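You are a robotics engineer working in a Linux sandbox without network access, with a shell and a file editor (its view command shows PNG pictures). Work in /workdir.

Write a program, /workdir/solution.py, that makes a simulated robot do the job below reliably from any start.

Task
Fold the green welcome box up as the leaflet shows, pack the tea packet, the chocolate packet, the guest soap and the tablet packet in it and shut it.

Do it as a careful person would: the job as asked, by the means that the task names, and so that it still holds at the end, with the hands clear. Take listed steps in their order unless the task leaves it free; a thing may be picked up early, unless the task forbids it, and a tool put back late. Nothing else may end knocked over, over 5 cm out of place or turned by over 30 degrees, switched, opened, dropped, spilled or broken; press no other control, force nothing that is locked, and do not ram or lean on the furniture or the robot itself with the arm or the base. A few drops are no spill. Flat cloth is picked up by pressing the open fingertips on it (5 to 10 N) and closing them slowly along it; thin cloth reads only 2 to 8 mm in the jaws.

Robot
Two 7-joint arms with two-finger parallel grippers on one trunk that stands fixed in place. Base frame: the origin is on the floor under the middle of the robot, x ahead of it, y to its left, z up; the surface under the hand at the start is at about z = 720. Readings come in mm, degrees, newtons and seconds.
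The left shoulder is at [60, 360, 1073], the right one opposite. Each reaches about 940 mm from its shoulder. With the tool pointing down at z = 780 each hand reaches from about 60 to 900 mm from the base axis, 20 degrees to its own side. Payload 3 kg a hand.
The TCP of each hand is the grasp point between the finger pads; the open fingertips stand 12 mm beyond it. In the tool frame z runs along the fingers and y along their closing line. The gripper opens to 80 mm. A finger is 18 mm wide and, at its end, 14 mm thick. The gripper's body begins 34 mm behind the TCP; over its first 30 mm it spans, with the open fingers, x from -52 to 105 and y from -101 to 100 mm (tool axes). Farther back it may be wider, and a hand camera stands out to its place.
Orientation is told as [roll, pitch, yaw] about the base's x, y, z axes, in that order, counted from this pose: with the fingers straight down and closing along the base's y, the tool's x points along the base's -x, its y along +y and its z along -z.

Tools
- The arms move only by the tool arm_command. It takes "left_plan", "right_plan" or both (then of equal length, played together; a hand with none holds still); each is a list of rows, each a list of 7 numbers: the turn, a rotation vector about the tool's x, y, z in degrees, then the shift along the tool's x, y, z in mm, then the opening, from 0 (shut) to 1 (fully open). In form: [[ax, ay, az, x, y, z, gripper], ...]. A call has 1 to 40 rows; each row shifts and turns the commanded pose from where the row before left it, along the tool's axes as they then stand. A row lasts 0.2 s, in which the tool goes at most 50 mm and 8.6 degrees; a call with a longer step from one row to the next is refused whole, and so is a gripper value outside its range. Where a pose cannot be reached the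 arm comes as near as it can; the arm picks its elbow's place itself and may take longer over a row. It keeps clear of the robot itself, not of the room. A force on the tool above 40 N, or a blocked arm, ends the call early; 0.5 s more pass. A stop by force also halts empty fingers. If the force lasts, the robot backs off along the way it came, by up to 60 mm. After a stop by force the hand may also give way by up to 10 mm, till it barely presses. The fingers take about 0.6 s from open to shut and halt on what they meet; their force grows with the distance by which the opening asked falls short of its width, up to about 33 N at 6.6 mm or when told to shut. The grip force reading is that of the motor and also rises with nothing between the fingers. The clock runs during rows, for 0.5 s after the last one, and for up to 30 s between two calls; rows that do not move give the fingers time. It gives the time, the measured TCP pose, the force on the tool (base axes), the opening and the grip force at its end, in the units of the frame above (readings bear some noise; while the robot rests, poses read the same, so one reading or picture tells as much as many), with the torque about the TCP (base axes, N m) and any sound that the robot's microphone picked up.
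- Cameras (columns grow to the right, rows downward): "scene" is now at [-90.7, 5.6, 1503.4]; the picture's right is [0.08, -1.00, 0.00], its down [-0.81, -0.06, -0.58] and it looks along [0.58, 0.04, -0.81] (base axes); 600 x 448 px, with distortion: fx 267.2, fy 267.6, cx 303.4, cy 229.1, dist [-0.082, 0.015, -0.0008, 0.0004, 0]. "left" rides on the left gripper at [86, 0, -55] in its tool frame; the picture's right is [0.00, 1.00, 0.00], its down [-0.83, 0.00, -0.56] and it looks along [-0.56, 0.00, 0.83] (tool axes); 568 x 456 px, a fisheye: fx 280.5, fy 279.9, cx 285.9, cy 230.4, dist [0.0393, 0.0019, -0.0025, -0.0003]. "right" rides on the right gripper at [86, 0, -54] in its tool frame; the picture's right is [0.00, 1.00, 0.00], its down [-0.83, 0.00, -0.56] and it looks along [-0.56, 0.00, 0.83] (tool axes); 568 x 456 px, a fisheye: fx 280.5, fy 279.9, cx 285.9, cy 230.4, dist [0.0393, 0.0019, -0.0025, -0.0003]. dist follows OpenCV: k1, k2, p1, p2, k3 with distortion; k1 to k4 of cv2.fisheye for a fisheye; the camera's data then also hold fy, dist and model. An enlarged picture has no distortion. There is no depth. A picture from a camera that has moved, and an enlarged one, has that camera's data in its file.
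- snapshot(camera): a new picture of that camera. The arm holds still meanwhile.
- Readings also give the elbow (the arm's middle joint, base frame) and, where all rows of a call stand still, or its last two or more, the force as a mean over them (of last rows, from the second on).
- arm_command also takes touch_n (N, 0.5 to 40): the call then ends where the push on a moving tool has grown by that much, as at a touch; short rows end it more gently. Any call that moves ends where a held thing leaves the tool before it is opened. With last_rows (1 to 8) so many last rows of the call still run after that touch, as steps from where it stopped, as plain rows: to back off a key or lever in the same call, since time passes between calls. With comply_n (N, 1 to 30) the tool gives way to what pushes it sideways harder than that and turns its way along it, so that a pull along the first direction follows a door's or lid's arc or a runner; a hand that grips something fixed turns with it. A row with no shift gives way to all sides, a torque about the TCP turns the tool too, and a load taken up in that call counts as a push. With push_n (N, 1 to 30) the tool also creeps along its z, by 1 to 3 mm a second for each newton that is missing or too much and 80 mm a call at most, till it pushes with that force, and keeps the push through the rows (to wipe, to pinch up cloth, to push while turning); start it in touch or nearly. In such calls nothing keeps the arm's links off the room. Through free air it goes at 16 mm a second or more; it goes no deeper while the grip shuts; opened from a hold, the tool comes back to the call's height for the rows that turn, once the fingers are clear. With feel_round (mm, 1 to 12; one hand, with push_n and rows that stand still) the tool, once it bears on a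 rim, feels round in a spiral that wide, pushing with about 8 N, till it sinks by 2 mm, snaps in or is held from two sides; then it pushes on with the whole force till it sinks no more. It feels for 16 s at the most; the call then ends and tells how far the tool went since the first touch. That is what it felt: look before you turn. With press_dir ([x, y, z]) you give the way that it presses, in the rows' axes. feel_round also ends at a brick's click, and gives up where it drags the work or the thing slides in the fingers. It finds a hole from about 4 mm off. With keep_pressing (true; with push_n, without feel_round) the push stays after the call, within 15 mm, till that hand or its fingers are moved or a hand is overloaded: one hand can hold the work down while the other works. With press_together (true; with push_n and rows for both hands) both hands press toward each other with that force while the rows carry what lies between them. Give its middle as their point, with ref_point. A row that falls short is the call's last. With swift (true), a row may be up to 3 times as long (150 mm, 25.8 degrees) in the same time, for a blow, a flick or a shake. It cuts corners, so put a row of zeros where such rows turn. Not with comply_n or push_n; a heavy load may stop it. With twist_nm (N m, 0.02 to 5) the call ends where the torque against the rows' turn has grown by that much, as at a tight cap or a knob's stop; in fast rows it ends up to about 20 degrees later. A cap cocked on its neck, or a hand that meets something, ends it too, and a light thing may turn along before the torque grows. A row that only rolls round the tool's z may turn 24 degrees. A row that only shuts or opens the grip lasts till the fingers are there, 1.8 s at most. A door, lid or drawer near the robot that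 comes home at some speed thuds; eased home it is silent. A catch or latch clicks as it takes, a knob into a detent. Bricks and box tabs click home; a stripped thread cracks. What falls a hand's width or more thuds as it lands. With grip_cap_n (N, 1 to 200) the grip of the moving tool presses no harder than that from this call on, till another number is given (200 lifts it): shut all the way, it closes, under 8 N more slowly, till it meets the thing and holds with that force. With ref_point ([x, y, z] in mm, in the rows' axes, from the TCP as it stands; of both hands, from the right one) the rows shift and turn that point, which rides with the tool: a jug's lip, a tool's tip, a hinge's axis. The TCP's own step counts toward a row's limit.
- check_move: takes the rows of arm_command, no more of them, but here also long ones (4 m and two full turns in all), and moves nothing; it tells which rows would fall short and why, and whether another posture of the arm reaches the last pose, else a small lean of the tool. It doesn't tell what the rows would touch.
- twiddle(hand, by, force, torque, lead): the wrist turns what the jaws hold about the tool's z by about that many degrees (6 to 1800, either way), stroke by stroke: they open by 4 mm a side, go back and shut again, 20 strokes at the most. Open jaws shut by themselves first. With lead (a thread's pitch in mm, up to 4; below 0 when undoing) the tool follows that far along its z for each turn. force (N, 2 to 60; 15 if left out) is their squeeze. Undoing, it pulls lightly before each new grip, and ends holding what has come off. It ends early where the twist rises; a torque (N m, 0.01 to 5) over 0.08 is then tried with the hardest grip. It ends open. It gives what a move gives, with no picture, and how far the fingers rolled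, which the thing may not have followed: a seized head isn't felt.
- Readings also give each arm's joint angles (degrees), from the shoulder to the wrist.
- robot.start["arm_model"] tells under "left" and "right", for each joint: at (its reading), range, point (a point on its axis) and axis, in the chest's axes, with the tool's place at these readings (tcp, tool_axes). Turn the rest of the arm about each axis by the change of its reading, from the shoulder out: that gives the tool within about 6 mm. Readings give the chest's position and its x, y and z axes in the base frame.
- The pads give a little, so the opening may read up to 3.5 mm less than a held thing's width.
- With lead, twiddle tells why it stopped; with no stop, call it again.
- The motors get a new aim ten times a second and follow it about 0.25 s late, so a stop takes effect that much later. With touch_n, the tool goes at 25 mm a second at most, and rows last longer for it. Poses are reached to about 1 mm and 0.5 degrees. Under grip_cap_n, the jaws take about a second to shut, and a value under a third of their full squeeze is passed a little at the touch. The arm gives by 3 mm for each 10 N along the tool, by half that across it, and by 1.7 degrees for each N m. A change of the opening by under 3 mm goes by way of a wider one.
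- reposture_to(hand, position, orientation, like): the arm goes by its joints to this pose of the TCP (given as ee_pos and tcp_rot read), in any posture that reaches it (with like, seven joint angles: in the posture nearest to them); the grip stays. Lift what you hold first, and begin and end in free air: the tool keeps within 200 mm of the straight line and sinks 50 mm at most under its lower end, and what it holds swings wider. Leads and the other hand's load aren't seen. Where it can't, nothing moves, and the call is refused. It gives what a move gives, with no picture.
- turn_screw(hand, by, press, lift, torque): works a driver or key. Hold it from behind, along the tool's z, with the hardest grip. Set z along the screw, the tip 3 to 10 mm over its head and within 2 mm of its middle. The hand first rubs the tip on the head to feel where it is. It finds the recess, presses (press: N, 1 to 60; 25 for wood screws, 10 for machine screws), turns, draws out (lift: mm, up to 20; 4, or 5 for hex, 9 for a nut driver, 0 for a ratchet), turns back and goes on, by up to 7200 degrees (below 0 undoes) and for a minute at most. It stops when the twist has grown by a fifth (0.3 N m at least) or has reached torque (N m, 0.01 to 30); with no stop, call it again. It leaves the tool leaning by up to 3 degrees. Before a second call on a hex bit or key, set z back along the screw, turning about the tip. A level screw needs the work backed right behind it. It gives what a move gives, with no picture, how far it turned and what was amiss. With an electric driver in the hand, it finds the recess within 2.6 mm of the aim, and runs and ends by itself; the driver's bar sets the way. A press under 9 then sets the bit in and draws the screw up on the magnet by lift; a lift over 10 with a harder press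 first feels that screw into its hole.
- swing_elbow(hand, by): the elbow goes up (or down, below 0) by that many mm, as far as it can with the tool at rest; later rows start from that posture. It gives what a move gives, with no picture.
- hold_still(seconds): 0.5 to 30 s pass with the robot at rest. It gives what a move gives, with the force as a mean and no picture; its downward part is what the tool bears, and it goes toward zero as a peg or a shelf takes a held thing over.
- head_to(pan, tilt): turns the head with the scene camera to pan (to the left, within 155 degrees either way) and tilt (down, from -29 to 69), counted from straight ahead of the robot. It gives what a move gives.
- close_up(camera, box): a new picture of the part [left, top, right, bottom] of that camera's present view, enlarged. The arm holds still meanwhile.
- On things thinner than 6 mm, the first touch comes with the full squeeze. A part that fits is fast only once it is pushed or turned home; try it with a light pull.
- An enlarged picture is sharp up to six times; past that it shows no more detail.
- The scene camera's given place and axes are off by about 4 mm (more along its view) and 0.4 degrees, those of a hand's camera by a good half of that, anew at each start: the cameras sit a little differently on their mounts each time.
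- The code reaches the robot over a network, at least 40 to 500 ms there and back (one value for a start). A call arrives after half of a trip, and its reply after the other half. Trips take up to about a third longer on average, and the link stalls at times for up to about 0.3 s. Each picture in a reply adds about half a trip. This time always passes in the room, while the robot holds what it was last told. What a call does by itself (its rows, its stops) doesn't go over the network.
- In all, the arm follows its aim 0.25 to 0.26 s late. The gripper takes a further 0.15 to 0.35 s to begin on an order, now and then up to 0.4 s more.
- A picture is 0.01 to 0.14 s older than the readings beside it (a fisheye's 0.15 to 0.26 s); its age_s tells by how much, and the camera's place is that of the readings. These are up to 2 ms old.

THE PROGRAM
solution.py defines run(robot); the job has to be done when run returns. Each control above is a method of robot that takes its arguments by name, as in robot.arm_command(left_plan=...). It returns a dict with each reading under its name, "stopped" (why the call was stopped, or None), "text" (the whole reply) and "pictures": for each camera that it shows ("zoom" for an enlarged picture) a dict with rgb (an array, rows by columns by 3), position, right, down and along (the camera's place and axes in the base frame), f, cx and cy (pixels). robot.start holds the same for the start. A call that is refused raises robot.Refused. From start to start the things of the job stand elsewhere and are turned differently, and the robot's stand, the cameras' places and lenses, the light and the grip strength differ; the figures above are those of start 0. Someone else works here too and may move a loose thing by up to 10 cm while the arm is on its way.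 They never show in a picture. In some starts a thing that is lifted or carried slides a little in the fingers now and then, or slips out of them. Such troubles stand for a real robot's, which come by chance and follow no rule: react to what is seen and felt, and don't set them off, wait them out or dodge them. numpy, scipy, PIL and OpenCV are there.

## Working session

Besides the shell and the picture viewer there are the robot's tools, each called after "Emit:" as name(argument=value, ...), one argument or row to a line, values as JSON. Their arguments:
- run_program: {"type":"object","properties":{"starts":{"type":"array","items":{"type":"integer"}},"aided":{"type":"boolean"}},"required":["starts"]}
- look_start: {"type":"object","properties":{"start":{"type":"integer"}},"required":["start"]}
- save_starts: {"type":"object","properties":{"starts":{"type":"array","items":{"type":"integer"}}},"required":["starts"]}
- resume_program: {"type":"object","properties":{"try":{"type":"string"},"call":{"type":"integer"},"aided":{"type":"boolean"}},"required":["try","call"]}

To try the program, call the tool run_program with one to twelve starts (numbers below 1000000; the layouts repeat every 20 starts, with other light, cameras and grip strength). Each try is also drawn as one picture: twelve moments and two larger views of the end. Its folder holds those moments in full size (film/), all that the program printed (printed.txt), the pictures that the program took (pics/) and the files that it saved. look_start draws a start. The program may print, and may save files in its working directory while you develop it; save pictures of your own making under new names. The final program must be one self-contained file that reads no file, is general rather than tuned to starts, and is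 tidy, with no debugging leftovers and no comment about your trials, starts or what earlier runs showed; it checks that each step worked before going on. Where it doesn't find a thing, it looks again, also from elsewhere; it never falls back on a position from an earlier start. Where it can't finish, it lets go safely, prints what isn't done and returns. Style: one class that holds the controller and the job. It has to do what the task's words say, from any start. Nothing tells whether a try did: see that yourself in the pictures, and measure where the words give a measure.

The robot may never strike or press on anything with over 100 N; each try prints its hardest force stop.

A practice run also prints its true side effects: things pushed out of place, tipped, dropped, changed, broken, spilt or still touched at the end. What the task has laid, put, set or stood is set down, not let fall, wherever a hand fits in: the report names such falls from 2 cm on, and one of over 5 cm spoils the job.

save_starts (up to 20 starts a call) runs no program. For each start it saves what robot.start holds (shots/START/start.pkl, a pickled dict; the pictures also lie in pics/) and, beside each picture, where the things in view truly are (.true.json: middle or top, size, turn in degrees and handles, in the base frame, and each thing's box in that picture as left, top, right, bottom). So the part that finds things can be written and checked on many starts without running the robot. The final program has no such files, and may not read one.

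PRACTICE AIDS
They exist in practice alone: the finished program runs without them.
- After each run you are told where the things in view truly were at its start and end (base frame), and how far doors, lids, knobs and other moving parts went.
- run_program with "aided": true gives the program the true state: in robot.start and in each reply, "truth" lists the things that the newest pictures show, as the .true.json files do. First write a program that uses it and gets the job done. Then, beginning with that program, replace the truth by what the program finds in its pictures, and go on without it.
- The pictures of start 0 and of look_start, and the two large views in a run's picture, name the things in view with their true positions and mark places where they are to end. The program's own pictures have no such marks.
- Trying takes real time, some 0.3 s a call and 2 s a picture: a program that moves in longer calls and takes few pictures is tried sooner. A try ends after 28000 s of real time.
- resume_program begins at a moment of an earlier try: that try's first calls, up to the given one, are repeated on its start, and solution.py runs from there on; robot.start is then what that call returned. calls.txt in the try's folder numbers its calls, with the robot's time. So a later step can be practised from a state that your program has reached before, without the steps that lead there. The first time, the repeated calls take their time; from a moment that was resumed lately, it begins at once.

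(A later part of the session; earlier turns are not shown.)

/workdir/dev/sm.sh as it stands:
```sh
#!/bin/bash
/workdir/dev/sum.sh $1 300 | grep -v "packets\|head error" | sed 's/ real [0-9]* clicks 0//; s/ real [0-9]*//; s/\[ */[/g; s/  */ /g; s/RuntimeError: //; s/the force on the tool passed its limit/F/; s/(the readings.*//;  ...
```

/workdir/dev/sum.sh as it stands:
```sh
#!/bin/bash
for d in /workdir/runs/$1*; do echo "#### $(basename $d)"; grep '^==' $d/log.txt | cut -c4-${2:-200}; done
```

Emit:
run_program(
  starts=[60,63,64,68,75,76,77,79],
  aided=true,
)

```text
start 60: the program ran to its end; ended at 1028 s after 454 calls; force stops 5, the hardest at 48 N; side effects: none; picture: runs/096_start60/film.png
truly, at the start (base frame, mm): green welcome box middle [365.0, 25.0, 721.0], turned -88.0 degrees; tea packet middle [620.0, 201.0, 731.0], turned 140.0 degrees; green welcome box inside top [369.0, 25.0, 723.0], turned -88.0 degrees; chocolate packet middle [545.0, 311.0, 728.0], turned -176.0 degrees; guest soap middle [633.0, -224.0, 729.0], turned -53.0 degrees; tablet packet middle [533.0, -238.0, 729.0], turned 161.0 degrees; green welcome box left lid wing middle [533.0, 138.0, 721.0], turned to 0.0 degrees (shut 90.0, open 0.0); green welcome box left back ear middle [447.0, 147.0, 721.0], turned to 0.0 degrees (shut 90.0, open 0.0); green welcome box left inner wall middle [360.0, 218.0, 721.0], turned to 0.0 degrees (shut 90.0, open 0.0); green welcome box left wall top middle [361.0, 185.0, 721.0], turned to 0.0 degrees (shut 90.0, open 0.0); green welcome box left outer wall middle [362.0, 153.0, 721.0], turned to -0.0 degrees (shut 90.0, open 0.0); green welcome box lid middle [535.0, 29.0, 721.0], turned to -0.0 degrees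 (shut 90.0, open 0.0); green welcome box tuck flap middle [616.0, 31.0, 721.0], turned to -0.0 degrees (shut 90.0, open 0.0); green welcome box back wall middle [451.0, 27.0, 721.0], turned to -0.0 degrees (shut 90.0, open 0.0); welcome box leaflet middle [800.0, -63.0, 853.0], turned -91.0 degrees; green welcome box right lid wing middle [539.0, -79.0, 721.0], turned to 0.0 degrees (shut 90.0, open 0.0)
truly, at the end (base frame, mm): green welcome box middle [510.0, 2.0, 721.0], turned -90.0 degrees; tea packet middle [644.0, 335.0, 731.0], turned -180.0 degrees; green welcome box inside top [514.0, 2.0, 723.0], turned -90.0 degrees; chocolate packet middle [545.0, 311.0, 728.0], turned -176.0 degrees; guest soap middle [436.0, -335.0, 729.0], turned 1.0 degrees; tablet packet middle [527.0, -335.0, 729.0], turned -180.0 degrees; green welcome box left inner wall middle [509.0, 171.0, 785.0], turned to 1.0 degrees (shut 90.0, open 0.0); green welcome box right inner wall middle [511.0, -116.0, 800.0], turned to 0.4 degrees (shut 90.0, open 0.0); green welcome box left lid wing middle [585.0, 111.0, 835.0], turned to -1.3 degrees (shut 90.0, open 0.0); green welcome box right lid wing middle [587.0, -106.0, 835.0], turned to -1.4 degrees (shut 90.0, open 0.0); green welcome box left wall top middle [509.0, 147.0, 763.0], turned to 0.9 degrees (shut 90.0, open 0.0); green welcome box right wall top middle [511.0, -131.0, 771.0], turned to 64.8 degrees (shut 90.0, open 0.0); green welcome box left front ear middle [469.0, 103.0, 755.0], turned to 73.9 degrees (shut 90.0, open 0.0); green welcome box right front ear middle [471.0, -99.0, 755.0], turned to 76.3 degrees (shut 90.0, open 0.0); green welcome box left outer wall middle [509.0, 122.0, 741.0], turned to 41.5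 degrees (shut 90.0, open 0.0); green welcome box right outer wall middle [511.0, -115.0, 745.0], turned to 52.1 degrees (shut 90.0, open 0.0)
truly, parts that move: green welcome box left lid wing turns from 90 (shut) to 0 (open) degrees: 0 at the start, -1.3 to 0 on the way, -1.3 at the end; green welcome box left back ear turns from 90 (shut) to 0 (open) degrees: 0 at the start, -1.1 to 133.4 on the way, 76.1 at the end; green welcome box left inner wall turns from 90 (shut) to 0 (open) degrees: 0 at the start, 0 to 7.2 on the way, 1 at the end; green welcome box left wall top turns from 90 (shut) to 0 (open) degrees: 0 at the start, -0.5 to 12.2 on the way, 0.9 at the end; green welcome box left outer wall turns from 90 (shut) to 0 (open) degrees: -0 at the start, -0 to 99 on the way, 41.5 at the end; green welcome box lid turns from 90 (shut) to 0 (open) degrees: -0 at the start, -0 to 16.7 on the way, 4.3 at the end; green welcome box tuck flap turns from 90 (shut) to 0 (open) degrees: -0 at the start, -0 to 4.4 on the way, 1.4 at the end; green welcome box back wall turns from 90 (shut) to 0 (open) degrees: -0 at the start, -0 to 89.5 on the way, 78.4 at the end

start 63: the program ran to its end; ended at 1026 s after 464 calls; force stops 5, the hardest at 43 N; side effects: none; picture: runs/096_start63/film.png
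truly, at the start (base frame, mm): green welcome box middle [447.0, 24.0, 721.0], turned -6.0 degrees; tea packet middle [718.0, 220.0, 731.0], turned 105.0 degrees; green welcome box inside top [448.0, 28.0, 723.0], turned -6.0 degrees; chocolate packet middle [698.0, 352.0, 728.0], turned 2.0 degrees; guest soap middle [469.0, -322.0, 729.0], turned 5.0 degrees; tablet packet middle [593.0, -278.0, 729.0], turned 77.0 degrees; welcome box leaflet middle [857.0, -124.0, 853.0], turned -86.0 degrees; green welcome box right front ear middle [558.0, -72.0, 721.0], turned to -0.0 degrees (shut 90.0, open 0.0); green welcome box right lid wing middle [573.0, 183.0, 721.0], turned to 0.0 degrees (shut 90.0, open 0.0); green welcome box right inner wall middle [640.0, 4.0, 721.0], turned to 0.0 degrees (shut 90.0, open 0.0); green welcome box right wall top middle [607.0, 8.0, 721.0], turned to 0.0 degrees (shut 90.0, open 0.0); green welcome box right outer wall middle [575.0, 11.0, 721.0], turned to -0.0 degrees (shut 90.0, open 0.0); green welcome box right back ear middle [575.0, 96.0, 721.0], turned to 0.0 degrees (shut 90.0, open 0.0); green welcome box front wall middle [439.0, -61.0, 721.0], turned to 0.0 degrees (shut 90.0, open 0.0); green welcome box tuck flap middle [473.0, 274.0, 721.0], turned to -0.0 degrees (shut 90.0, open 0.0); green welcome box lid middle [465.0, 194.0, 721.0], turned to -0.0 degrees (shut 90.0, open 0.0)
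truly, at the end (base frame, mm): green welcome box middle [509.0, -1.0, 721.0], turned -90.0 degrees; tea packet middle [590.0, 370.0, 731.0], turned 178.0 degrees; green welcome box inside top [513.0, -1.0, 723.0], turned -90.0 degrees; chocolate packet middle [698.0, 352.0, 728.0], turned 2.0 degrees; guest soap middle [469.0, -322.0, 729.0], turned 5.0 degrees; tablet packet middle [591.0, -335.0, 729.0], turned 1.0 degrees; green welcome box left inner wall middle [509.0, 166.0, 787.0], turned to 1.0 degrees (shut 90.0, open 0.0); green welcome box right inner wall middle [510.0, -120.0, 797.0], turned to 68.6 degrees (shut 90.0, open 0.0); green welcome box right lid wing middle [585.0, -110.0, 834.0], turned to 0.1 degrees (shut 90.0, open 0.0); green welcome box left lid wing middle [584.0, 108.0, 834.0], turned to -1.4 degrees (shut 90.0, open 0.0); green welcome box right wall top middle [510.0, -137.0, 771.0], turned to 8.6 degrees (shut 90.0, open 0.0); green welcome box left wall top middle [509.0, 143.0, 764.0], turned to 0.9 degrees (shut 90.0, open 0.0); green welcome box right front ear middle [469.0, -103.0, 755.0], turned to 75.5 degrees (shut 90.0, open 0.0); green welcome box left front ear middle [468.0, 100.0, 755.0], turned to 75.3 degrees (shut 90.0, open 0.0); green welcome box right outer wall middle [510.0, -118.0, 745.0], turned to 52.5 degrees (shut 90.0, open 0.0); green welcome box left outer wall middle [509.0, 119.0, 742.0], turned to 42.8 degrees (shut 90.0, open 0.0)
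truly, parts that move: green welcome box right front ear turns from 90 (shut) to 0 (open) degrees: -0 at the start, -0 to 132.5 on the way, 75.5 at the end; green welcome box right lid wing turns from 90 (shut) to 0 (open) degrees: 0 at the start, 0 to 0.1 on the way, 0.1 at the end; green welcome box right inner wall turns from 90 (shut) to 0 (open) degrees: 0 at the start, -0.6 to 127.3 on the way, 68.6 at the end; green welcome box right wall top turns from 90 (shut) to 0 (open) degrees: 0 at the start, -9.4 to 120.5 on the way, 8.6 at the end; green welcome box right outer wall turns from 90 (shut) to 0 (open) degrees: -0 at the start, -0.3 to 100.1 on the way, 52.5 at the end; green welcome box right back ear turns from 90 (shut) to 0 (open) degrees: 0 at the start, -0.5 to 134.1 on the way, 84.4 at the end; green welcome box front wall turns from 90 (shut) to 0 (open) degrees: 0 at the start, 0 to 130.2 on the way, 74.7 at the end; green welcome box tuck flap turns from 90 (shut) to 0 (open) degrees: -0 at the start, -0 to 5.2 on the way, 1 at the end

start 64: the program ran to its end; ended at 1238 s after 519 calls; force stops 7, the hardest at 45 N; side effects: none; picture: runs/096_start64/film.png
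truly, at the start (base frame, mm): green welcome box middle [476.0, -33.0, 721.0], turned -92.0 degrees; tea packet middle [737.0, 202.0, 731.0], turned 171.0 degrees; green welcome box inside top [480.0, -34.0, 723.0], turned -92.0 degrees; chocolate packet middle [468.0, 262.0, 728.0], turned 173.0 degrees; guest soap middle [642.0, -229.0, 729.0], turned -175.0 degrees; tablet packet middle [617.0, -404.0, 729.0], turned -101.0 degrees; green welcome box right inner wall middle [470.0, -227.0, 721.0], turned to -0.0 degrees (shut 90.0, open 0.0); green welcome box right wall top middle [471.0, -194.0, 721.0], turned to -0.0 degrees (shut 90.0, open 0.0); green welcome box right outer wall middle [472.0, -161.0, 721.0], turned to -0.0 degrees (shut 90.0, open 0.0); green welcome box right back ear middle [557.0, -156.0, 721.0], turned to 0.0 degrees (shut 90.0, open 0.0); green welcome box right front ear middle [388.0, -151.0, 722.0], turned to -0.0 degrees (shut 90.0, open 0.0); green welcome box left wall top middle [481.0, 127.0, 721.0], turned to -0.0 degrees (shut 90.0, open 0.0); green welcome box right lid wing middle [644.0, -147.0, 721.0], turned to 0.0 degrees (shut 90.0, open 0.0); green welcome box left outer wall middle [480.0, 94.0, 721.0], turned to -0.0 degrees (shut 90.0, open 0.0); green welcome box left inner wall middle [482.0, 160.0, 721.0], turned to -0.0 degrees (shut 90.0, open 0.0); green welcome box left back ear middle [565.0, 84.0, 721.0], turned to 0.0 degrees (shut 90.0, open 0.0)
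truly, at the end (base frame, mm): green welcome box middle [507.0, -5.0, 721.0], turned -90.0 degrees; tea packet middle [738.0, 335.0, 731.0], turned 180.0 degrees; green welcome box inside top [511.0, -5.0, 723.0], turned -90.0 degrees; chocolate packet middle [469.0, 336.0, 728.0], turned -180.0 degrees; guest soap middle [533.0, -336.0, 729.0], turned -179.0 degrees; tablet packet middle [617.0, -404.0, 729.0], turned -101.0 degrees; green welcome box left inner wall middle [509.0, 128.0, 805.0], turned to 1.3 degrees (shut 90.0, open 0.0); green welcome box right lid wing middle [562.0, -114.0, 836.0], turned to -0.4 degrees (shut 90.0, open 0.0); green welcome box left lid wing middle [565.0, 104.0, 836.0], turned to -1.3 degrees (shut 90.0, open 0.0); green welcome box left wall top middle [509.0, 129.0, 773.0], turned to 36.1 degrees (shut 90.0, open 0.0); green welcome box right wall top middle [507.0, -100.0, 781.0], turned to 88.2 degrees (shut 90.0, open 0.0); green welcome box tuck flap middle [560.0, -5.0, 916.0], turned to 1.0 degrees (shut 90.0, open 0.0); green welcome box right outer wall middle [507.0, -103.0, 751.0], turned to 89.5 degrees (shut 90.0, open 0.0); green welcome box left outer wall middle [508.0, 111.0, 745.0], turned to 53.7 degrees (shut 90.0, open 0.0); green welcome box right front ear middle [475.0, -100.0, 750.0], turned to 89.5 degrees (shut 90.0, open 0.0); green welcome box right inner wall middle [507.0, -96.0, 752.0], turned to 91.1 degrees (shut 90.0, open 0.0)
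truly, parts that move: green welcome box right inner wall turns from 90 (shut) to 0 (open) degrees: -0 at the start, -1.5 to 135.3 on the way, 91.1 at the end; green welcome box right wall top turns from 90 (shut) to 0 (open) degrees: -0 at the start, -6.5 to 124.4 on the way, 88.2 at the end; green welcome box right outer wall turns from 90 (shut) to 0 (open) degrees: -0 at the start, -0.1 to 98.8 on the way, 89.5 at the end; green welcome box right back ear turns from 90 (shut) to 0 (open) degrees: 0 at the start, -4.1 to 135.3 on the way, 89.5 at the end; green welcome box right front ear turns from 90 (shut) to 0 (open) degrees: -0 at the start, -0 to 134.3 on the way, 89.5 at the end; green welcome box left wall top turns from 90 (shut) to 0 (open) degrees: -0 at the start, -0.5 to 69.1 on the way, 36.1 at the end; green welcome box right lid wing turns from 90 (shut) to 0 (open) degrees: 0 at the start, -0.5 to 1.4 on the way, -0.4 at the end; green welcome box left outer wall turns from 90 (shut) to 0 (open) degrees: -0 at the start, -0 to 100 on the way, 53.7 at the end

start 68: the program ran to its end; ended at 476 s after 252 calls; force stops 3, the hardest at 40 N; side effects: none; picture: runs/096_start68/film.png
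truly, at the start (base frame, mm): green welcome box middle [393.0, -62.0, 721.0], turned -67.0 degrees; tea packet middle [507.0, 260.0, 731.0], turned 89.0 degrees; green welcome box inside top [397.0, -60.0, 723.0], turned -67.0 degrees; chocolate packet middle [724.0, 283.0, 728.0], turned -67.0 degrees; guest soap middle [561.0, -303.0, 729.0], turned 106.0 degrees; tablet packet middle [702.0, -162.0, 729.0], turned -157.0 degrees; green welcome box right inner wall middle [469.0, -239.0, 721.0], turned to 0.0 degrees (shut 90.0, open 0.0); green welcome box right wall top middle [457.0, -209.0, 721.0], turned to 0.0 degrees (shut 90.0, open 0.0); green welcome box right outer wall middle [444.0, -179.0, 721.0], turned to -0.0 degrees (shut 90.0, open 0.0); green welcome box right back ear middle [518.0, -138.0, 721.0], turned to 0.0 degrees (shut 90.0, open 0.0); green welcome box right front ear middle [363.0, -205.0, 721.0], turned to -0.0 degrees (shut 90.0, open 0.0); green welcome box right lid wing middle [593.0, -93.0, 721.0], turned to 0.0 degrees (shut 90.0, open 0.0); green welcome box tuck flap middle [623.0, 38.0, 721.0], turned to -0.0 degrees (shut 90.0, open 0.0); green welcome box left lid wing middle [507.0, 106.0, 721.0], turned to 0.0 degrees (shut 90.0, open 0.0); green welcome box back wall middle [472.0, -27.0, 721.0], turned to -0.0 degrees (shut 90.0, open 0.0); green welcome box front wall middle [314.0, -96.0, 721.0], turned to 0.0 degrees (shut 90.0, open 0.0)
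truly, at the end (base frame, mm): green welcome box middle [485.0, 0.0, 721.0], turned -90.0 degrees; tea packet middle [512.0, 335.0, 731.0], turned 179.0 degrees; green welcome box inside top [489.0, 0.0, 723.0], turned -90.0 degrees; chocolate packet middle [719.0, 334.0, 728.0], turned 1.0 degrees; guest soap middle [572.0, -334.0, 729.0], turned 1.0 degrees; tablet packet middle [664.0, -335.0, 729.0], turned 179.0 degrees; green welcome box right inner wall middle [484.0, -193.0, 722.0], turned to -0.0 degrees (shut 90.0, open 0.0); green welcome box left inner wall middle [485.0, 193.0, 722.0], turned to 0.0 degrees (shut 90.0, open 0.0); green welcome box right wall top middle [484.0, -161.0, 722.0], turned to 0.1 degrees (shut 90.0, open 0.0); green welcome box left wall top middle [485.0, 161.0, 722.0], turned to 0.0 degrees (shut 90.0, open 0.0); green welcome box right outer wall middle [484.0, -128.0, 721.0], turned to -0.0 degrees (shut 90.0, open 0.0); green welcome box left outer wall middle [485.0, 128.0, 722.0], turned to 0.0 degrees (shut 90.0, open 0.0); green welcome box left front ear middle [400.0, 120.0, 722.0], turned to 0.0 degrees (shut 90.0, open 0.0); green welcome box right front ear middle [400.0, -120.0, 722.0], turned to 0.1 degrees (shut 90.0, open 0.0); green welcome box right back ear middle [569.0, -120.0, 722.0], turned to 0.3 degrees (shut 90.0, open 0.0); green welcome box left back ear middle [570.0, 119.0, 722.0], turned to 0.0 degrees (shut 90.0, open 0.0)
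truly, parts that move: green welcome box right inner wall turns from 90 (shut) to 0 (open) degrees: 0 at the start, 0 to 0 on the way, -0 at the end; green welcome box right wall top turns from 90 (shut) to 0 (open) degrees: 0 at the start, 0 to 0.1 on the way, 0.1 at the end; green welcome box right outer wall turns from 90 (shut) to 0 (open) degrees: -0 at the start, -0 to 0.1 on the way, -0 at the end; green welcome box right back ear turns from 90 (shut) to 0 (open) degrees: 0 at the start, 0 to 0.3 on the way, 0.3 at the end; green welcome box right front ear turns from 90 (shut) to 0 (open) degrees: -0 at the start, -0 to 0.5 on the way, 0.1 at the end; green welcome box right lid wing turns from 90 (shut) to 0 (open) degrees: 0 at the start, 0 to 0 on the way, 0 at the end; green welcome box tuck flap turns from 90 (shut) to 0 (open) degrees: -0 at the start, -0 to -0 on the way, 0 at the end; green welcome box left lid wing turns from 90 (shut) to 0 (open) degrees: 0 at the start, 0 to 0.4 on the way, 0 at the end

start 75: the program ran to its end; ended at 1207 s after 526 calls; force stops 9, the hardest at 45 N; side effects: none; picture: runs/096_start75/film.png
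truly, at the start (base frame, mm): green welcome box middle [410.0, 65.0, 721.0], turned -116.0 degrees; tea packet middle [461.0, 333.0, 731.0], turned 80.0 degrees; green welcome box inside top [414.0, 63.0, 723.0], turned -116.0 degrees; chocolate packet middle [666.0, 268.0, 728.0], turned 15.0 degrees; guest soap middle [597.0, -244.0, 729.0], turned 63.0 degrees; tablet packet middle [660.0, -127.0, 729.0], turned -139.0 degrees; green welcome box left inner wall middle [495.0, 238.0, 721.0], turned to 0.0 degrees (shut 90.0, open 0.0); green welcome box right lid wing middle [516.0, -108.0, 721.0], turned to 0.0 degrees (shut 90.0, open 0.0); green welcome box left wall top middle [481.0, 209.0, 721.0], turned to 0.0 degrees (shut 90.0, open 0.0); green welcome box right back ear middle [433.0, -80.0, 721.0], turned to 0.0 degrees (shut 90.0, open 0.0); green welcome box left front ear middle [387.0, 210.0, 721.0], turned to -0.0 degrees (shut 90.0, open 0.0); green welcome box left outer wall middle [467.0, 180.0, 721.0], turned to -0.0 degrees (shut 90.0, open 0.0); green welcome box lid middle [563.0, -10.0, 721.0], turned to -0.0 degrees (shut 90.0, open 0.0); green welcome box right wall top middle [339.0, -80.0, 721.0], turned to 0.0 degrees (shut 90.0, open 0.0); green welcome box right inner wall middle [325.0, -109.0, 721.0], turned to 0.0 degrees (shut 90.0, open 0.0); green welcome box right outer wall middle [354.0, -50.0, 721.0], turned to -0.0 degrees (shut 90.0, open 0.0)
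truly, at the end (base frame, mm): green welcome box middle [508.0, -13.0, 721.0], turned -89.0 degrees; tea packet middle [470.0, 370.0, 731.0], turned 180.0 degrees; green welcome box inside top [512.0, -13.0, 723.0], turned -89.0 degrees; chocolate packet middle [661.0, 336.0, 728.0], turned -1.0 degrees; guest soap middle [603.0, -336.0, 729.0], turned 1.0 degrees; tablet packet middle [514.0, -335.0, 729.0], turned -180.0 degrees; green welcome box right lid wing middle [566.0, -121.0, 836.0], turned to -1.1 degrees (shut 90.0, open 0.0); green welcome box left inner wall middle [507.0, 117.0, 805.0], turned to 1.5 degrees (shut 90.0, open 0.0); green welcome box left lid wing middle [564.0, 96.0, 836.0], turned to -1.2 degrees (shut 90.0, open 0.0); green welcome box left wall top middle [507.0, 119.0, 773.0], turned to 38.1 degrees (shut 90.0, open 0.0); green welcome box right wall top middle [509.0, -108.0, 781.0], turned to 83.5 degrees (shut 90.0, open 0.0); green welcome box tuck flap middle [561.0, -13.0, 916.0], turned to 0.7 degrees (shut 90.0, open 0.0); green welcome box right outer wall middle [509.0, -112.0, 751.0], turned to 89.5 degrees (shut 90.0, open 0.0); green welcome box right front ear middle [477.0, -109.0, 750.0], turned to 89.5 degrees (shut 90.0, open 0.0); green welcome box right inner wall middle [509.0, -105.0, 752.0], turned to 95.7 degrees (shut 90.0, open 0.0); green welcome box right back ear middle [542.0, -108.0, 750.0], turned to 89.5 degrees (shut 90.0, open 0.0)
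truly, parts that move: green welcome box left inner wall turns from 90 (shut) to 0 (open) degrees: 0 at the start, -5.2 to 12.6 on the way, 1.5 at the end; green welcome box right lid wing turns from 90 (shut) to 0 (open) degrees: 0 at the start, -2 to 1.1 on the way, -1.1 at the end; green welcome box left wall top turns from 90 (shut) to 0 (open) degrees: 0 at the start, -0.5 to 69.9 on the way, 38.1 at the end; green welcome box right back ear turns from 90 (shut) to 0 (open) degrees: 0 at the start, -4.1 to 135.2 on the way, 89.5 at the end; green welcome box left front ear turns from 90 (shut) to 0 (open) degrees: -0 at the start, -0 to 134.1 on the way, 86.5 at the end; green welcome box left outer wall turns from 90 (shut) to 0 (open) degrees: -0 at the start, -0 to 99.6 on the way, 54.2 at the end; green welcome box lid turns from 90 (shut) to 0 (open) degrees: -0 at the start, -0 to 17.1 on the way, 3.9 at the end; green welcome box right wall top turns from 90 (shut) to 0 (open) degrees: 0 at the start, -0.6 to 87.8 on the way, 83.5 at the end

start 76: the program ran to its end; ended at 1044 s after 463 calls; force stops 5, the hardest at 52 N; side effects: none; picture: runs/096_start76/film.png
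truly, at the start (base frame, mm): green welcome box middle [407.0, 154.0, 721.0], turned -118.0 degrees; tea packet middle [747.0, 225.0, 731.0], turned -20.0 degrees; green welcome box inside top [410.0, 152.0, 723.0], turned -118.0 degrees; chocolate packet middle [734.0, 387.0, 728.0], turned 163.0 degrees; guest soap middle [510.0, -237.0, 729.0], turned 168.0 degrees; tablet packet middle [639.0, -219.0, 729.0], turned -38.0 degrees; green welcome box right lid wing middle [506.0, -23.0, 721.0], turned to 0.0 degrees (shut 90.0, open 0.0); green welcome box tuck flap middle [628.0, 35.0, 721.0], turned to -0.0 degrees (shut 90.0, open 0.0); green welcome box lid middle [557.0, 74.0, 721.0], turned to -0.0 degrees (shut 90.0, open 0.0); green welcome box right back ear middle [425.0, 9.0, 721.0], turned to 0.0 degrees (shut 90.0, open 0.0); green welcome box left wall top middle [483.0, 296.0, 721.0], turned to 0.0 degrees (shut 90.0, open 0.0); green welcome box left outer wall middle [467.0, 267.0, 721.0], turned to -0.0 degrees (shut 90.0, open 0.0); green welcome box left inner wall middle [498.0, 324.0, 721.0], turned to 0.0 degrees (shut 90.0, open 0.0); green welcome box back wall middle [483.0, 113.0, 721.0], turned to -0.0 degrees (shut 90.0, open 0.0); green welcome box left front ear middle [389.0, 300.0, 721.0], turned to -0.0 degrees (shut 90.0, open 0.0); welcome box leaflet middle [859.0, -94.0, 853.0], turned -91.0 degrees
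truly, at the end (base frame, mm): green welcome box middle [508.0, -3.0, 721.0], turned -89.0 degrees; tea packet middle [634.0, 404.0, 731.0], turned 0.0 degrees; green welcome box inside top [512.0, -3.0, 723.0], turned -89.0 degrees; chocolate packet middle [734.0, 387.0, 728.0], turned 163.0 degrees; guest soap middle [509.0, -335.0, 729.0], turned 180.0 degrees; tablet packet middle [632.0, -334.0, 729.0], turned 1.0 degrees; green welcome box left inner wall middle [506.0, 156.0, 795.0], turned to 1.4 degrees (shut 90.0, open 0.0); green welcome box right inner wall middle [510.0, -145.0, 785.0], turned to 6.4 degrees (shut 90.0, open 0.0); green welcome box right lid wing middle [588.0, -103.0, 835.0], turned to 48.9 degrees (shut 90.0, open 0.0); green welcome box left wall top middle [506.0, 136.0, 769.0], turned to 1.3 degrees (shut 90.0, open 0.0); green welcome box left lid wing middle [601.0, 107.0, 830.0], turned to -1.3 degrees (shut 90.0, open 0.0); green welcome box right wall top middle [510.0, -152.0, 753.0], turned to 68.5 degrees (shut 90.0, open 0.0); green welcome box right front ear middle [466.0, -103.0, 756.0], turned to 78.2 degrees (shut 90.0, open 0.0); green welcome box left front ear middle [463.0, 98.0, 756.0], turned to 75.2 degrees (shut 90.0, open 0.0); green welcome box left outer wall middle [506.0, 115.0, 744.0], turned to 49.7 degrees (shut 90.0, open 0.0); green welcome box right outer wall middle [509.0, -127.0, 736.0], turned to 28.8 degrees (shut 90.0, open 0.0)
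truly, parts that move: green welcome box right lid wing turns from 90 (shut) to 0 (open) degrees: 0 at the start, 0 to 62 on the way, 48.9 at the end; green welcome box tuck flap turns from 90 (shut) to 0 (open) degrees: -0 at the start, -0 to 5 on the way, 1 at the end; green welcome box lid turns from 90 (shut) to 0 (open) degrees: -0 at the start, -0 to 17.1 on the way, 4.1 at the end; green welcome box right back ear turns from 90 (shut) to 0 (open) degrees: 0 at the start, -3.4 to 136.1 on the way, 77.1 at the end; green welcome box left wall top turns from 90 (shut) to 0 (open) degrees: 0 at the start, -0.6 to 12.2 on the way, 1.3 at the end; green welcome box left outer wall turns from 90 (shut) to 0 (open) degrees: -0 at the start, -0 to 100.4 on the way, 49.7 at the end; green welcome box left inner wall turns from 90 (shut) to 0 (open) degrees: 0 at the start, 0 to 7.1 on the way, 1.4 at the end; green welcome box back wall turns from 90 (shut) to 0 (open) degrees: -0 at the start, -0 to 89.8 on the way, 68.6 at the end

start 77: the program ran to its end; ended at 1073 s after 487 calls; force stops 7, the hardest at 55 N; side effects: none; picture: runs/096_start77/film.png
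truly, at the start (base frame, mm): green welcome box middle [399.0, -21.0, 721.0], turned -125.0 degrees; tea packet middle [759.0, 87.0, 731.0], turned -25.0 degrees; green welcome box inside top [402.0, -23.0, 723.0], turned -125.0 degrees; chocolate packet middle [570.0, 213.0, 728.0], turned 15.0 degrees; guest soap middle [357.0, -351.0, 729.0], turned -148.0 degrees; tablet packet middle [610.0, -309.0, 729.0], turned -149.0 degrees; green welcome box left inner wall middle [509.0, 138.0, 721.0], turned to 0.0 degrees (shut 90.0, open 0.0); green welcome box left back ear middle [537.0, 30.0, 721.0], turned to 0.0 degrees (shut 90.0, open 0.0); green welcome box left wall top middle [490.0, 111.0, 721.0], turned to 0.0 degrees (shut 90.0, open 0.0); green welcome box left lid wing middle [602.0, -29.0, 721.0], turned to 0.0 degrees (shut 90.0, open 0.0); green welcome box left outer wall middle [472.0, 84.0, 721.0], turned to -0.0 degrees (shut 90.0, open 0.0); green welcome box right lid wing middle [478.0, -208.0, 721.0], turned to 0.0 degrees (shut 90.0, open 0.0); green welcome box tuck flap middle [606.0, -163.0, 721.0], turned to -0.0 degrees (shut 90.0, open 0.0); green welcome box lid middle [539.0, -118.0, 721.0], turned to -0.0 degrees (shut 90.0, open 0.0); welcome box leaflet middle [817.0, -201.0, 853.0], turned -92.0 degrees; green welcome box left front ear middle [397.0, 126.0, 721.0], turned to -0.0 degrees (shut 90.0, open 0.0)
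truly, at the end (base frame, mm): green welcome box middle [509.0, 3.0, 721.0], turned -90.0 degrees; tea packet middle [732.0, 334.0, 731.0], turned -2.0 degrees; green welcome box inside top [513.0, 3.0, 723.0], turned -90.0 degrees; chocolate packet middle [569.0, 335.0, 728.0], turned 0.0 degrees; guest soap middle [357.0, -351.0, 729.0], turned -148.0 degrees; tablet packet middle [610.0, -309.0, 729.0], turned -149.0 degrees; green welcome box left inner wall middle [508.0, 170.0, 787.0], turned to 1.0 degrees (shut 90.0, open 0.0); green welcome box right inner wall middle [510.0, -116.0, 801.0], turned to -1.1 degrees (shut 90.0, open 0.0); green welcome box left lid wing middle [585.0, 112.0, 834.0], turned to -1.3 degrees (shut 90.0, open 0.0); green welcome box right lid wing middle [587.0, -105.0, 834.0], turned to -1.4 degrees (shut 90.0, open 0.0); green welcome box left wall top middle [509.0, 147.0, 764.0], turned to 0.9 degrees (shut 90.0, open 0.0); green welcome box right wall top middle [510.0, -130.0, 771.0], turned to 63.9 degrees (shut 90.0, open 0.0); green welcome box left front ear middle [469.0, 104.0, 755.0], turned to 74.7 degrees (shut 90.0, open 0.0); green welcome box left outer wall middle [509.0, 123.0, 742.0], turned to 42.8 degrees (shut 90.0, open 0.0); green welcome box right front ear middle [470.0, -98.0, 755.0], turned to 75.9 degrees (shut 90.0, open 0.0); green welcome box right outer wall middle [510.0, -113.0, 745.0], turned to 52.1 degrees (shut 90.0, open 0.0)
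truly, parts that move: green welcome box left inner wall turns from 90 (shut) to 0 (open) degrees: 0 at the start, 0 to 8.3 on the way, 1 at the end; green welcome box left back ear turns from 90 (shut) to 0 (open) degrees: 0 at the start, -1.1 to 135.4 on the way, 76.8 at the end; green welcome box left wall top turns from 90 (shut) to 0 (open) degrees: 0 at the start, -0.7 to 13.3 on the way, 0.9 at the end; green welcome box left lid wing turns from 90 (shut) to 0 (open) degrees: 0 at the start, -1.5 to 0 on the way, -1.3 at the end; green welcome box left outer wall turns from 90 (shut) to 0 (open) degrees: -0 at the start, -0 to 100.5 on the way, 42.8 at the end; green welcome box right lid wing turns from 90 (shut) to 0 (open) degrees: 0 at the start, -1.9 to 0.8 on the way, -1.4 at the end; green welcome box tuck flap turns from 90 (shut) to 0 (open) degrees: -0 at the start, -0 to 4.3 on the way, 1.2 at the end; green welcome box lid turns from 90 (shut) to 0 (open) degrees: -0 at the start, -0 to 16.4 on the way, 4.2 at the end

start 79: the program ran to its end; ended at 1722 s after 331 calls; force stops 0; side effects: none; picture: runs/096_start79/film.png
truly, at the start (base frame, mm): green welcome box middle [388.0, -46.0, 721.0], turned -114.0 degrees; tea packet middle [751.0, 8.0, 731.0], turned 37.0 degrees; green welcome box inside top [392.0, -48.0, 723.0], turned -114.0 degrees; chocolate packet middle [566.0, 208.0, 728.0], turned 19.0 degrees; guest soap middle [463.0, -316.0, 729.0], turned 26.0 degrees; tablet packet middle [560.0, -308.0, 729.0], turned 61.0 degrees; green welcome box right lid wing middle [500.0, -215.0, 721.0], turned to 0.0 degrees (shut 90.0, open 0.0); welcome box leaflet middle [813.0, -283.0, 853.0], turned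 -93.0 degrees; green welcome box right back ear middle [416.0, -190.0, 721.0], turned to 0.0 degrees (shut 90.0, open 0.0); green welcome box tuck flap middle [617.0, -149.0, 721.0], turned to -0.0 degrees (shut 90.0, open 0.0); green welcome box left outer wall middle [440.0, 71.0, 721.0], turned to -0.0 degrees (shut 90.0, open 0.0); green welcome box left front ear middle [360.0, 98.0, 721.0], turned to -0.0 degrees (shut 90.0, open 0.0); green welcome box left wall top middle [454.0, 101.0, 721.0], turned to 0.0 degrees (shut 90.0, open 0.0); green welcome box left inner wall middle [467.0, 130.0, 721.0], turned to 0.0 degrees (shut 90.0, open 0.0); green welcome box lid middle [543.0, -116.0, 721.0], turned to -0.0 degrees (shut 90.0, open 0.0); green welcome box left back ear middle [514.0, 29.0, 721.0], turned to 0.0 degrees (shut 90.0, open 0.0)
truly, at the end (base frame, mm): green welcome box middle [388.0, -46.0, 721.0], turned -114.0 degrees; tea packet middle [751.0, 8.0, 731.0], turned 37.0 degrees; green welcome box inside top [392.0, -48.0, 723.0], turned -114.0 degrees; chocolate packet middle [571.0, 335.0, 728.0], turned 0.0 degrees; guest soap middle [463.0, -316.0, 729.0], turned 26.0 degrees; tablet packet middle [574.0, -335.0, 729.0], turned 1.0 degrees; green welcome box right lid wing middle [500.0, -215.0, 721.0], turned to 0.0 degrees (shut 90.0, open 0.0); green welcome box right back ear middle [416.0, -190.0, 721.0], turned to 0.0 degrees (shut 90.0, open 0.0); green welcome box left inner wall middle [467.0, 130.0, 721.0], turned to 0.0 degrees (shut 90.0, open 0.0); green welcome box right inner wall middle [309.0, -222.0, 721.0], turned to 0.0 degrees (shut 90.0, open 0.0); green welcome box right wall top middle [322.0, -193.0, 721.0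], turned to 0.0 degrees (shut 90.0, open 0.0); green welcome box right outer wall middle [336.0, -163.0, 721.0], turned to -0.0 degrees (shut 90.0, open 0.0); green welcome box lid middle [543.0, -116.0, 721.0], turned to -0.0 degrees (shut 90.0, open 0.0); green welcome box left wall top middle [454.0, 101.0, 721.0], turned to 0.0 degrees (shut 90.0, open 0.0); green welcome box tuck flap middle [617.0, -149.0, 721.0], turned to -0.0 degrees (shut 90.0, open 0.0); green welcome box back wall middle [466.0, -81.0, 721.0], turned to -0.0 degrees (shut 90.0, open 0.0)
truly, parts that move: green welcome box right lid wing turns from 90 (shut) to 0 (open) degrees: 0 at the start, 0 to 0 on the way, 0 at the end; green welcome box right back ear turns from 90 (shut) to 0 (open) degrees: 0 at the start, 0 to 0 on the way, 0 at the end; green welcome box tuck flap turns from 90 (shut) to 0 (open) degrees: -0 at the start, -0 to -0 on the way, -0 at the end; green welcome box left outer wall turns from 90 (shut) to 0 (open) degrees: -0 at the start, -0 to -0 on the way, -0 at the end; green welcome box left front ear turns from 90 (shut) to 0 (open) degrees: -0 at the start, -0 to -0 on the way, -0 at the end; green welcome box left wall top turns from 90 (shut) to 0 (open) degrees: 0 at the start, 0 to 0 on the way, 0 at the end; green welcome box left inner wall turns from 90 (shut) to 0 (open) degrees: 0 at the start, 0 to 0 on the way, 0 at the end; green welcome box lid turns from 90 (shut) to 0 (open) degrees: -0 at the start, -0 to -0 on the way, -0 at the end
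```

```bash
cd /workdir/dev; ./sm.sh 096 400 | sed 's/ see \[[^]]*\] err [^]]*\]//; s/[LR]\(front\|backe\)[a-z]* [0-9-]*\/[0-9?-]*,\? \?//g' | cut -c1-170 | grep -v "^make room\|ears #" | head -190
```

```text
#### 096_start60
 
 edge 223 leaflet [710.9 -65.7] -1.0
lift the front edge #80 t170 | front 16/?
fold the front wall #105 t229 | front 74/?
fold the back wall #136 t311 | back 79/?
raise the left wall #215 t526 | back 69/?, Louter 52/54
raise the right wall #246 t600 | Router 51/54
roll in the right wall #277 t670 | TROUBLE stopped in row 3 (right hand): F at 48 N 
 front 75/?, back 77/?, Louter 45/46, Rtop 31/46, Rinner 19/1
roll in the right wall #315 t748 | TROUBLE stopped in row 8 (right hand): F at 43 N 
 Rtop 31/46, Rinner 16/-1
roll in the right wall #350 t820 | TROUBLE stopped in row 9 (right hand): F at 40 N 
 Louter 40/42, Rtop 32/46, Rinner 15/-1
roll in the right wall #385 t890 | TROUBLE stopped in row 3 (right hand): F at 40 N 
 Rtop 34/46, Rinner 15/1
roll in the right wall #419 t958 | TROUBLE stopped in row 10 (right hand): F at 41 N 
 Router 56/52, Rtop 41/65, Rinner 21/0
PRINT Not done: roll in the right wall, roll in the left wall, pack the tea packet, pack the cho
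END t1028
#### 096_start63
 
 edge 275 leaflet [765.8 -146.9] 4.0
lift the front edge #94 t210 | TROUBLE Refused: it found no way there; nothing moved
 
lift the front edge #96 t210 | front 18/?
fold the front wall #121 t265 | front 75/?
fold the back wall #140 t316 | back 77/?, lid 9/?
raise the left wall #219 t529 | Louter 52/54
raise the right wall #250 t601 | back 66/?, Router 50/54
roll in the right wall #281 t668 | TROUBLE stopped in row 8 (right hand): F at 40 N 
 front 74/?, back 77/?, Louter 46/47, Rtop 34/36, Rinner 24/1
roll in the right wall #318 t743 | TROUBLE stopped in row 10 (right hand): F at 40 N 
 Router 55/53, Rtop 36/62, Rinner 26/1
roll in the right wall #353 t812 | TROUBLE stopped in row 6 (right hand): F at 43 N 
 Rtop 9/62, Rinner 50/1
roll in the right wall #391 t884 | TROUBLE stopped in row 5 (right hand): F at 42 N 
 Louter 42/43, Rtop 38/63, Rinner 24/1
roll in the right wall #426 t951 | TROUBLE stopped in row 7 (right hand): F at 41 N 
 Router 50/52, Rtop 43/9, Rinner 37/69
PRINT Not done: roll in the right wall, roll in the left wall, pack the tea packet, pack the cho
END t1026
#### 096_start64
 
 edge 273 leaflet [756.4 -108.1] -1.0
lift the front edge #101 t333 | front 15/?
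fold the front wall #126 t381 | front 72/?
fold the back wall #145 t428 | back 80/?
raise the left wall #224 t636 | back 68/?, Louter 51/54
raise the right wall #255 t707 | Router 50/53
roll in the right wall #286 t774 | TROUBLE stopped in row 8 (right hand): F at 40 N 
 front 72/?, back 78/?, Louter 44/47, Rtop 34/38, Rinner 25/1
roll in the right wall #323 t848 | TROUBLE stopped in row 7 (right hand): F at 42 N 
 Rtop 41/64, Rinner 27/2
roll in the right wall #360 t922 | front 90/?, back 89/?, 
roll in the left wall #407 t1015 | TROUBLE stopped in row 8 (left hand): F at 40 N 
 Louter 54/54, Ltop 93/36, Linner 92/1
roll in the left wall #431 t1065 | TROUBLE stopped in row 9 (left hand): F at 40 N 
 Ltop 94/36, Linner 93/1
roll in the left wall #453 t1109 | TROUBLE stopped in row 9 (left hand): F at 45 N 
 Ltop 94/36, Linner 93/1
roll in the left wall #475 t1150 | TROUBLE stopped in row 10 (left hand): F at 40 N 
 Ltop 94/36, Linner 94/1
roll in the left wall #497 t1194 | TROUBLE stopped in row 9 (left hand): F at 41 N 
 Louter 50/54, Ltop 94/36, Linner 95/1
PRINT Not done: roll in the left wall, pack the tea packet, pack the chocolate packet, pack the 
END t1238
#### 096_start68
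 
 edge 359 leaflet [780.7 -176.8] 1.0
 
PRINT Not done: make room, lift the front edge, fold the front wall, fold the back wall, fold th
END t475
#### 096_start75
 
 edge 273 leaflet [772.2 -51.5] 6.0
 
lift the front edge #96 t220 | front 17/?
fold the front wall #121 t272 | front 74/?
fold the back wall #140 t322 | back 78/?
raise the left wall #219 t543 | back 67/?, Louter 52/54
raise the right wall #250 t620 | Router 53/54
roll in the right wall #281 t693 | TROUBLE stopped in row 2 (right hand): F at 45 N 
 front 75/?, back 81/?, Louter 47/48, Router 61/53, Rtop 95/43, Rinner 94/6
roll in the right wall #319 t774 | TROUBLE the inner wall does not come up to the ears
 Router 56/54, Rtop 48/44, Rinner 36/40
roll in the right wall #362 t862 | front 89/?, back 90/?, 
roll in the left wall #405 t956 | TROUBLE stopped in row 8 (left hand): F at 40 N 
 Louter 55/54, Ltop 96/38, Linner 91/1
roll in the left wall #429 t1009 | TROUBLE stopped in row 4 (left hand): F at 43 N 
 Ltop 95/38, Linner 93/2
roll in the left wall #454 t1060 | TROUBLE stopped in row 5 (left hand): F at 40 N 
 Ltop 94/38, Linner 94/2
roll in the left wall #479 t1111 | TROUBLE stopped in row 8 (left hand): F at 42 N 
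 Louter 50/54, Ltop 94/37, Linner 94/1
roll in the left wall #501 t1158 | TROUBLE stopped in row 5 (left hand): F at 44 N 
 Ltop 30/38, Linner 17/2
PRINT Not done: roll in the left wall, pack the tea packet, pack the chocolate packet, pack the 
END t1207
#### 096_start76
 
 edge 273 leaflet [769.4 -99.8] -1.0
 
lift the front edge #88 t192 | front 14/?
fold the front wall #113 t242 | front 75/?
fold the back wall #132 t289 | back 77/?
raise the left wall #211 t501 | back 67/?, Louter 52/54, 
raise the right wall #242 t570 | TROUBLE the fingertip did not reach the table beside the edge
 
raise the right wall #263 t611 | Router 61/55, Rtop 19/1, Rinner 22/1
roll in the right wall #294 t677 | TROUBLE stopped in row 4 (right hand): F at 42 N 
 front 74/?, back 82/?, Louter 46/48, Router 13/14, Rtop -2/8, Rinner 50/36
raise the right wall #333 t761 | front 69/?, back 73/?, Rwing -2/47, Router 32/38, Rtop 10/10, Rinner 62/48
raise the right wall #358 t819 | TROUBLE stopped in row 22 (right hand): F at 40 N 
 Rwing 3/49, Router 39/38, Rtop 10/28, Rinner 64/50
roll in the right wall #381 t869 | TROUBLE stopped in row 3 (right hand): F at 52 N 
 front 76/?, Louter 20/?, Rwing 18/49, Router 22/16, Rinner 67/47
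raise the left wall #415 t935 | front 70/?, Louter 50/50, Rwing 34/49, Router 17/?, Rtop 15/13, Rinner 68/47
raise the right wall #440 t995 | TROUBLE stopped in row 22 (right hand): F at 40 N 
 back 67/?, Rwing 40/49, Router 36/29, Rtop 8/68, Rinner 58/6
PRINT Not done: raise the right wall, roll in the right wall, roll in the left wall, pack the te
END t1044
#### 096_start77
 
 edge 223 leaflet [731.9 -212.5] -2.0
 
lift the front edge #118 t271 | TROUBLE stopped in row 2 (right hand): F at 40 N 
 front 16/?
fold the front wall #146 t323 | front 74/?
fold the back wall #165 t372 | back 77/?, lid 8/?
raise the left wall #244 t581 | back 66/?, Louter 52/54
raise the right wall #275 t650 | Router 49/53
roll in the right wall #306 t718 | TROUBLE stopped in row 2 (right hand): F at 55 N 
 front 73/?, back 76/?, Louter 46/48, Rtop 35/43, Rinner 24/1
roll in the right wall #344 t791 | TROUBLE stopped in row 2 (right hand): F at 46 N 
 Rtop 34/43, Rinner 25/2
roll in the right wall #382 t864 | TROUBLE stopped in row 10 (right hand): F at 41 N 
 Rtop 32/43, Rinner 23/-1
roll in the right wall #417 t934 | TROUBLE stopped in row 10 (right hand): F at 40 N 
 Louter 41/44, Router 57/52, Rtop 37/64, Rinner 23/-0
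roll in the right wall #452 t1004 | TROUBLE stopped in row 5 (right hand): F at 41 N 
 Rtop 38/64, Rinner 20/-1
PRINT Not done: roll in the right wall, roll in the left wall, pack the tea packet, pack the cho
END t1073
#### 096_start79
 
 edge 225 leaflet [720.4 -296.6] -3.0
 
 
 
 
 
 
 
PRINT Not done: make room, lift the front edge, fold the front wall, fold the back wall, fold th
END t1722
```

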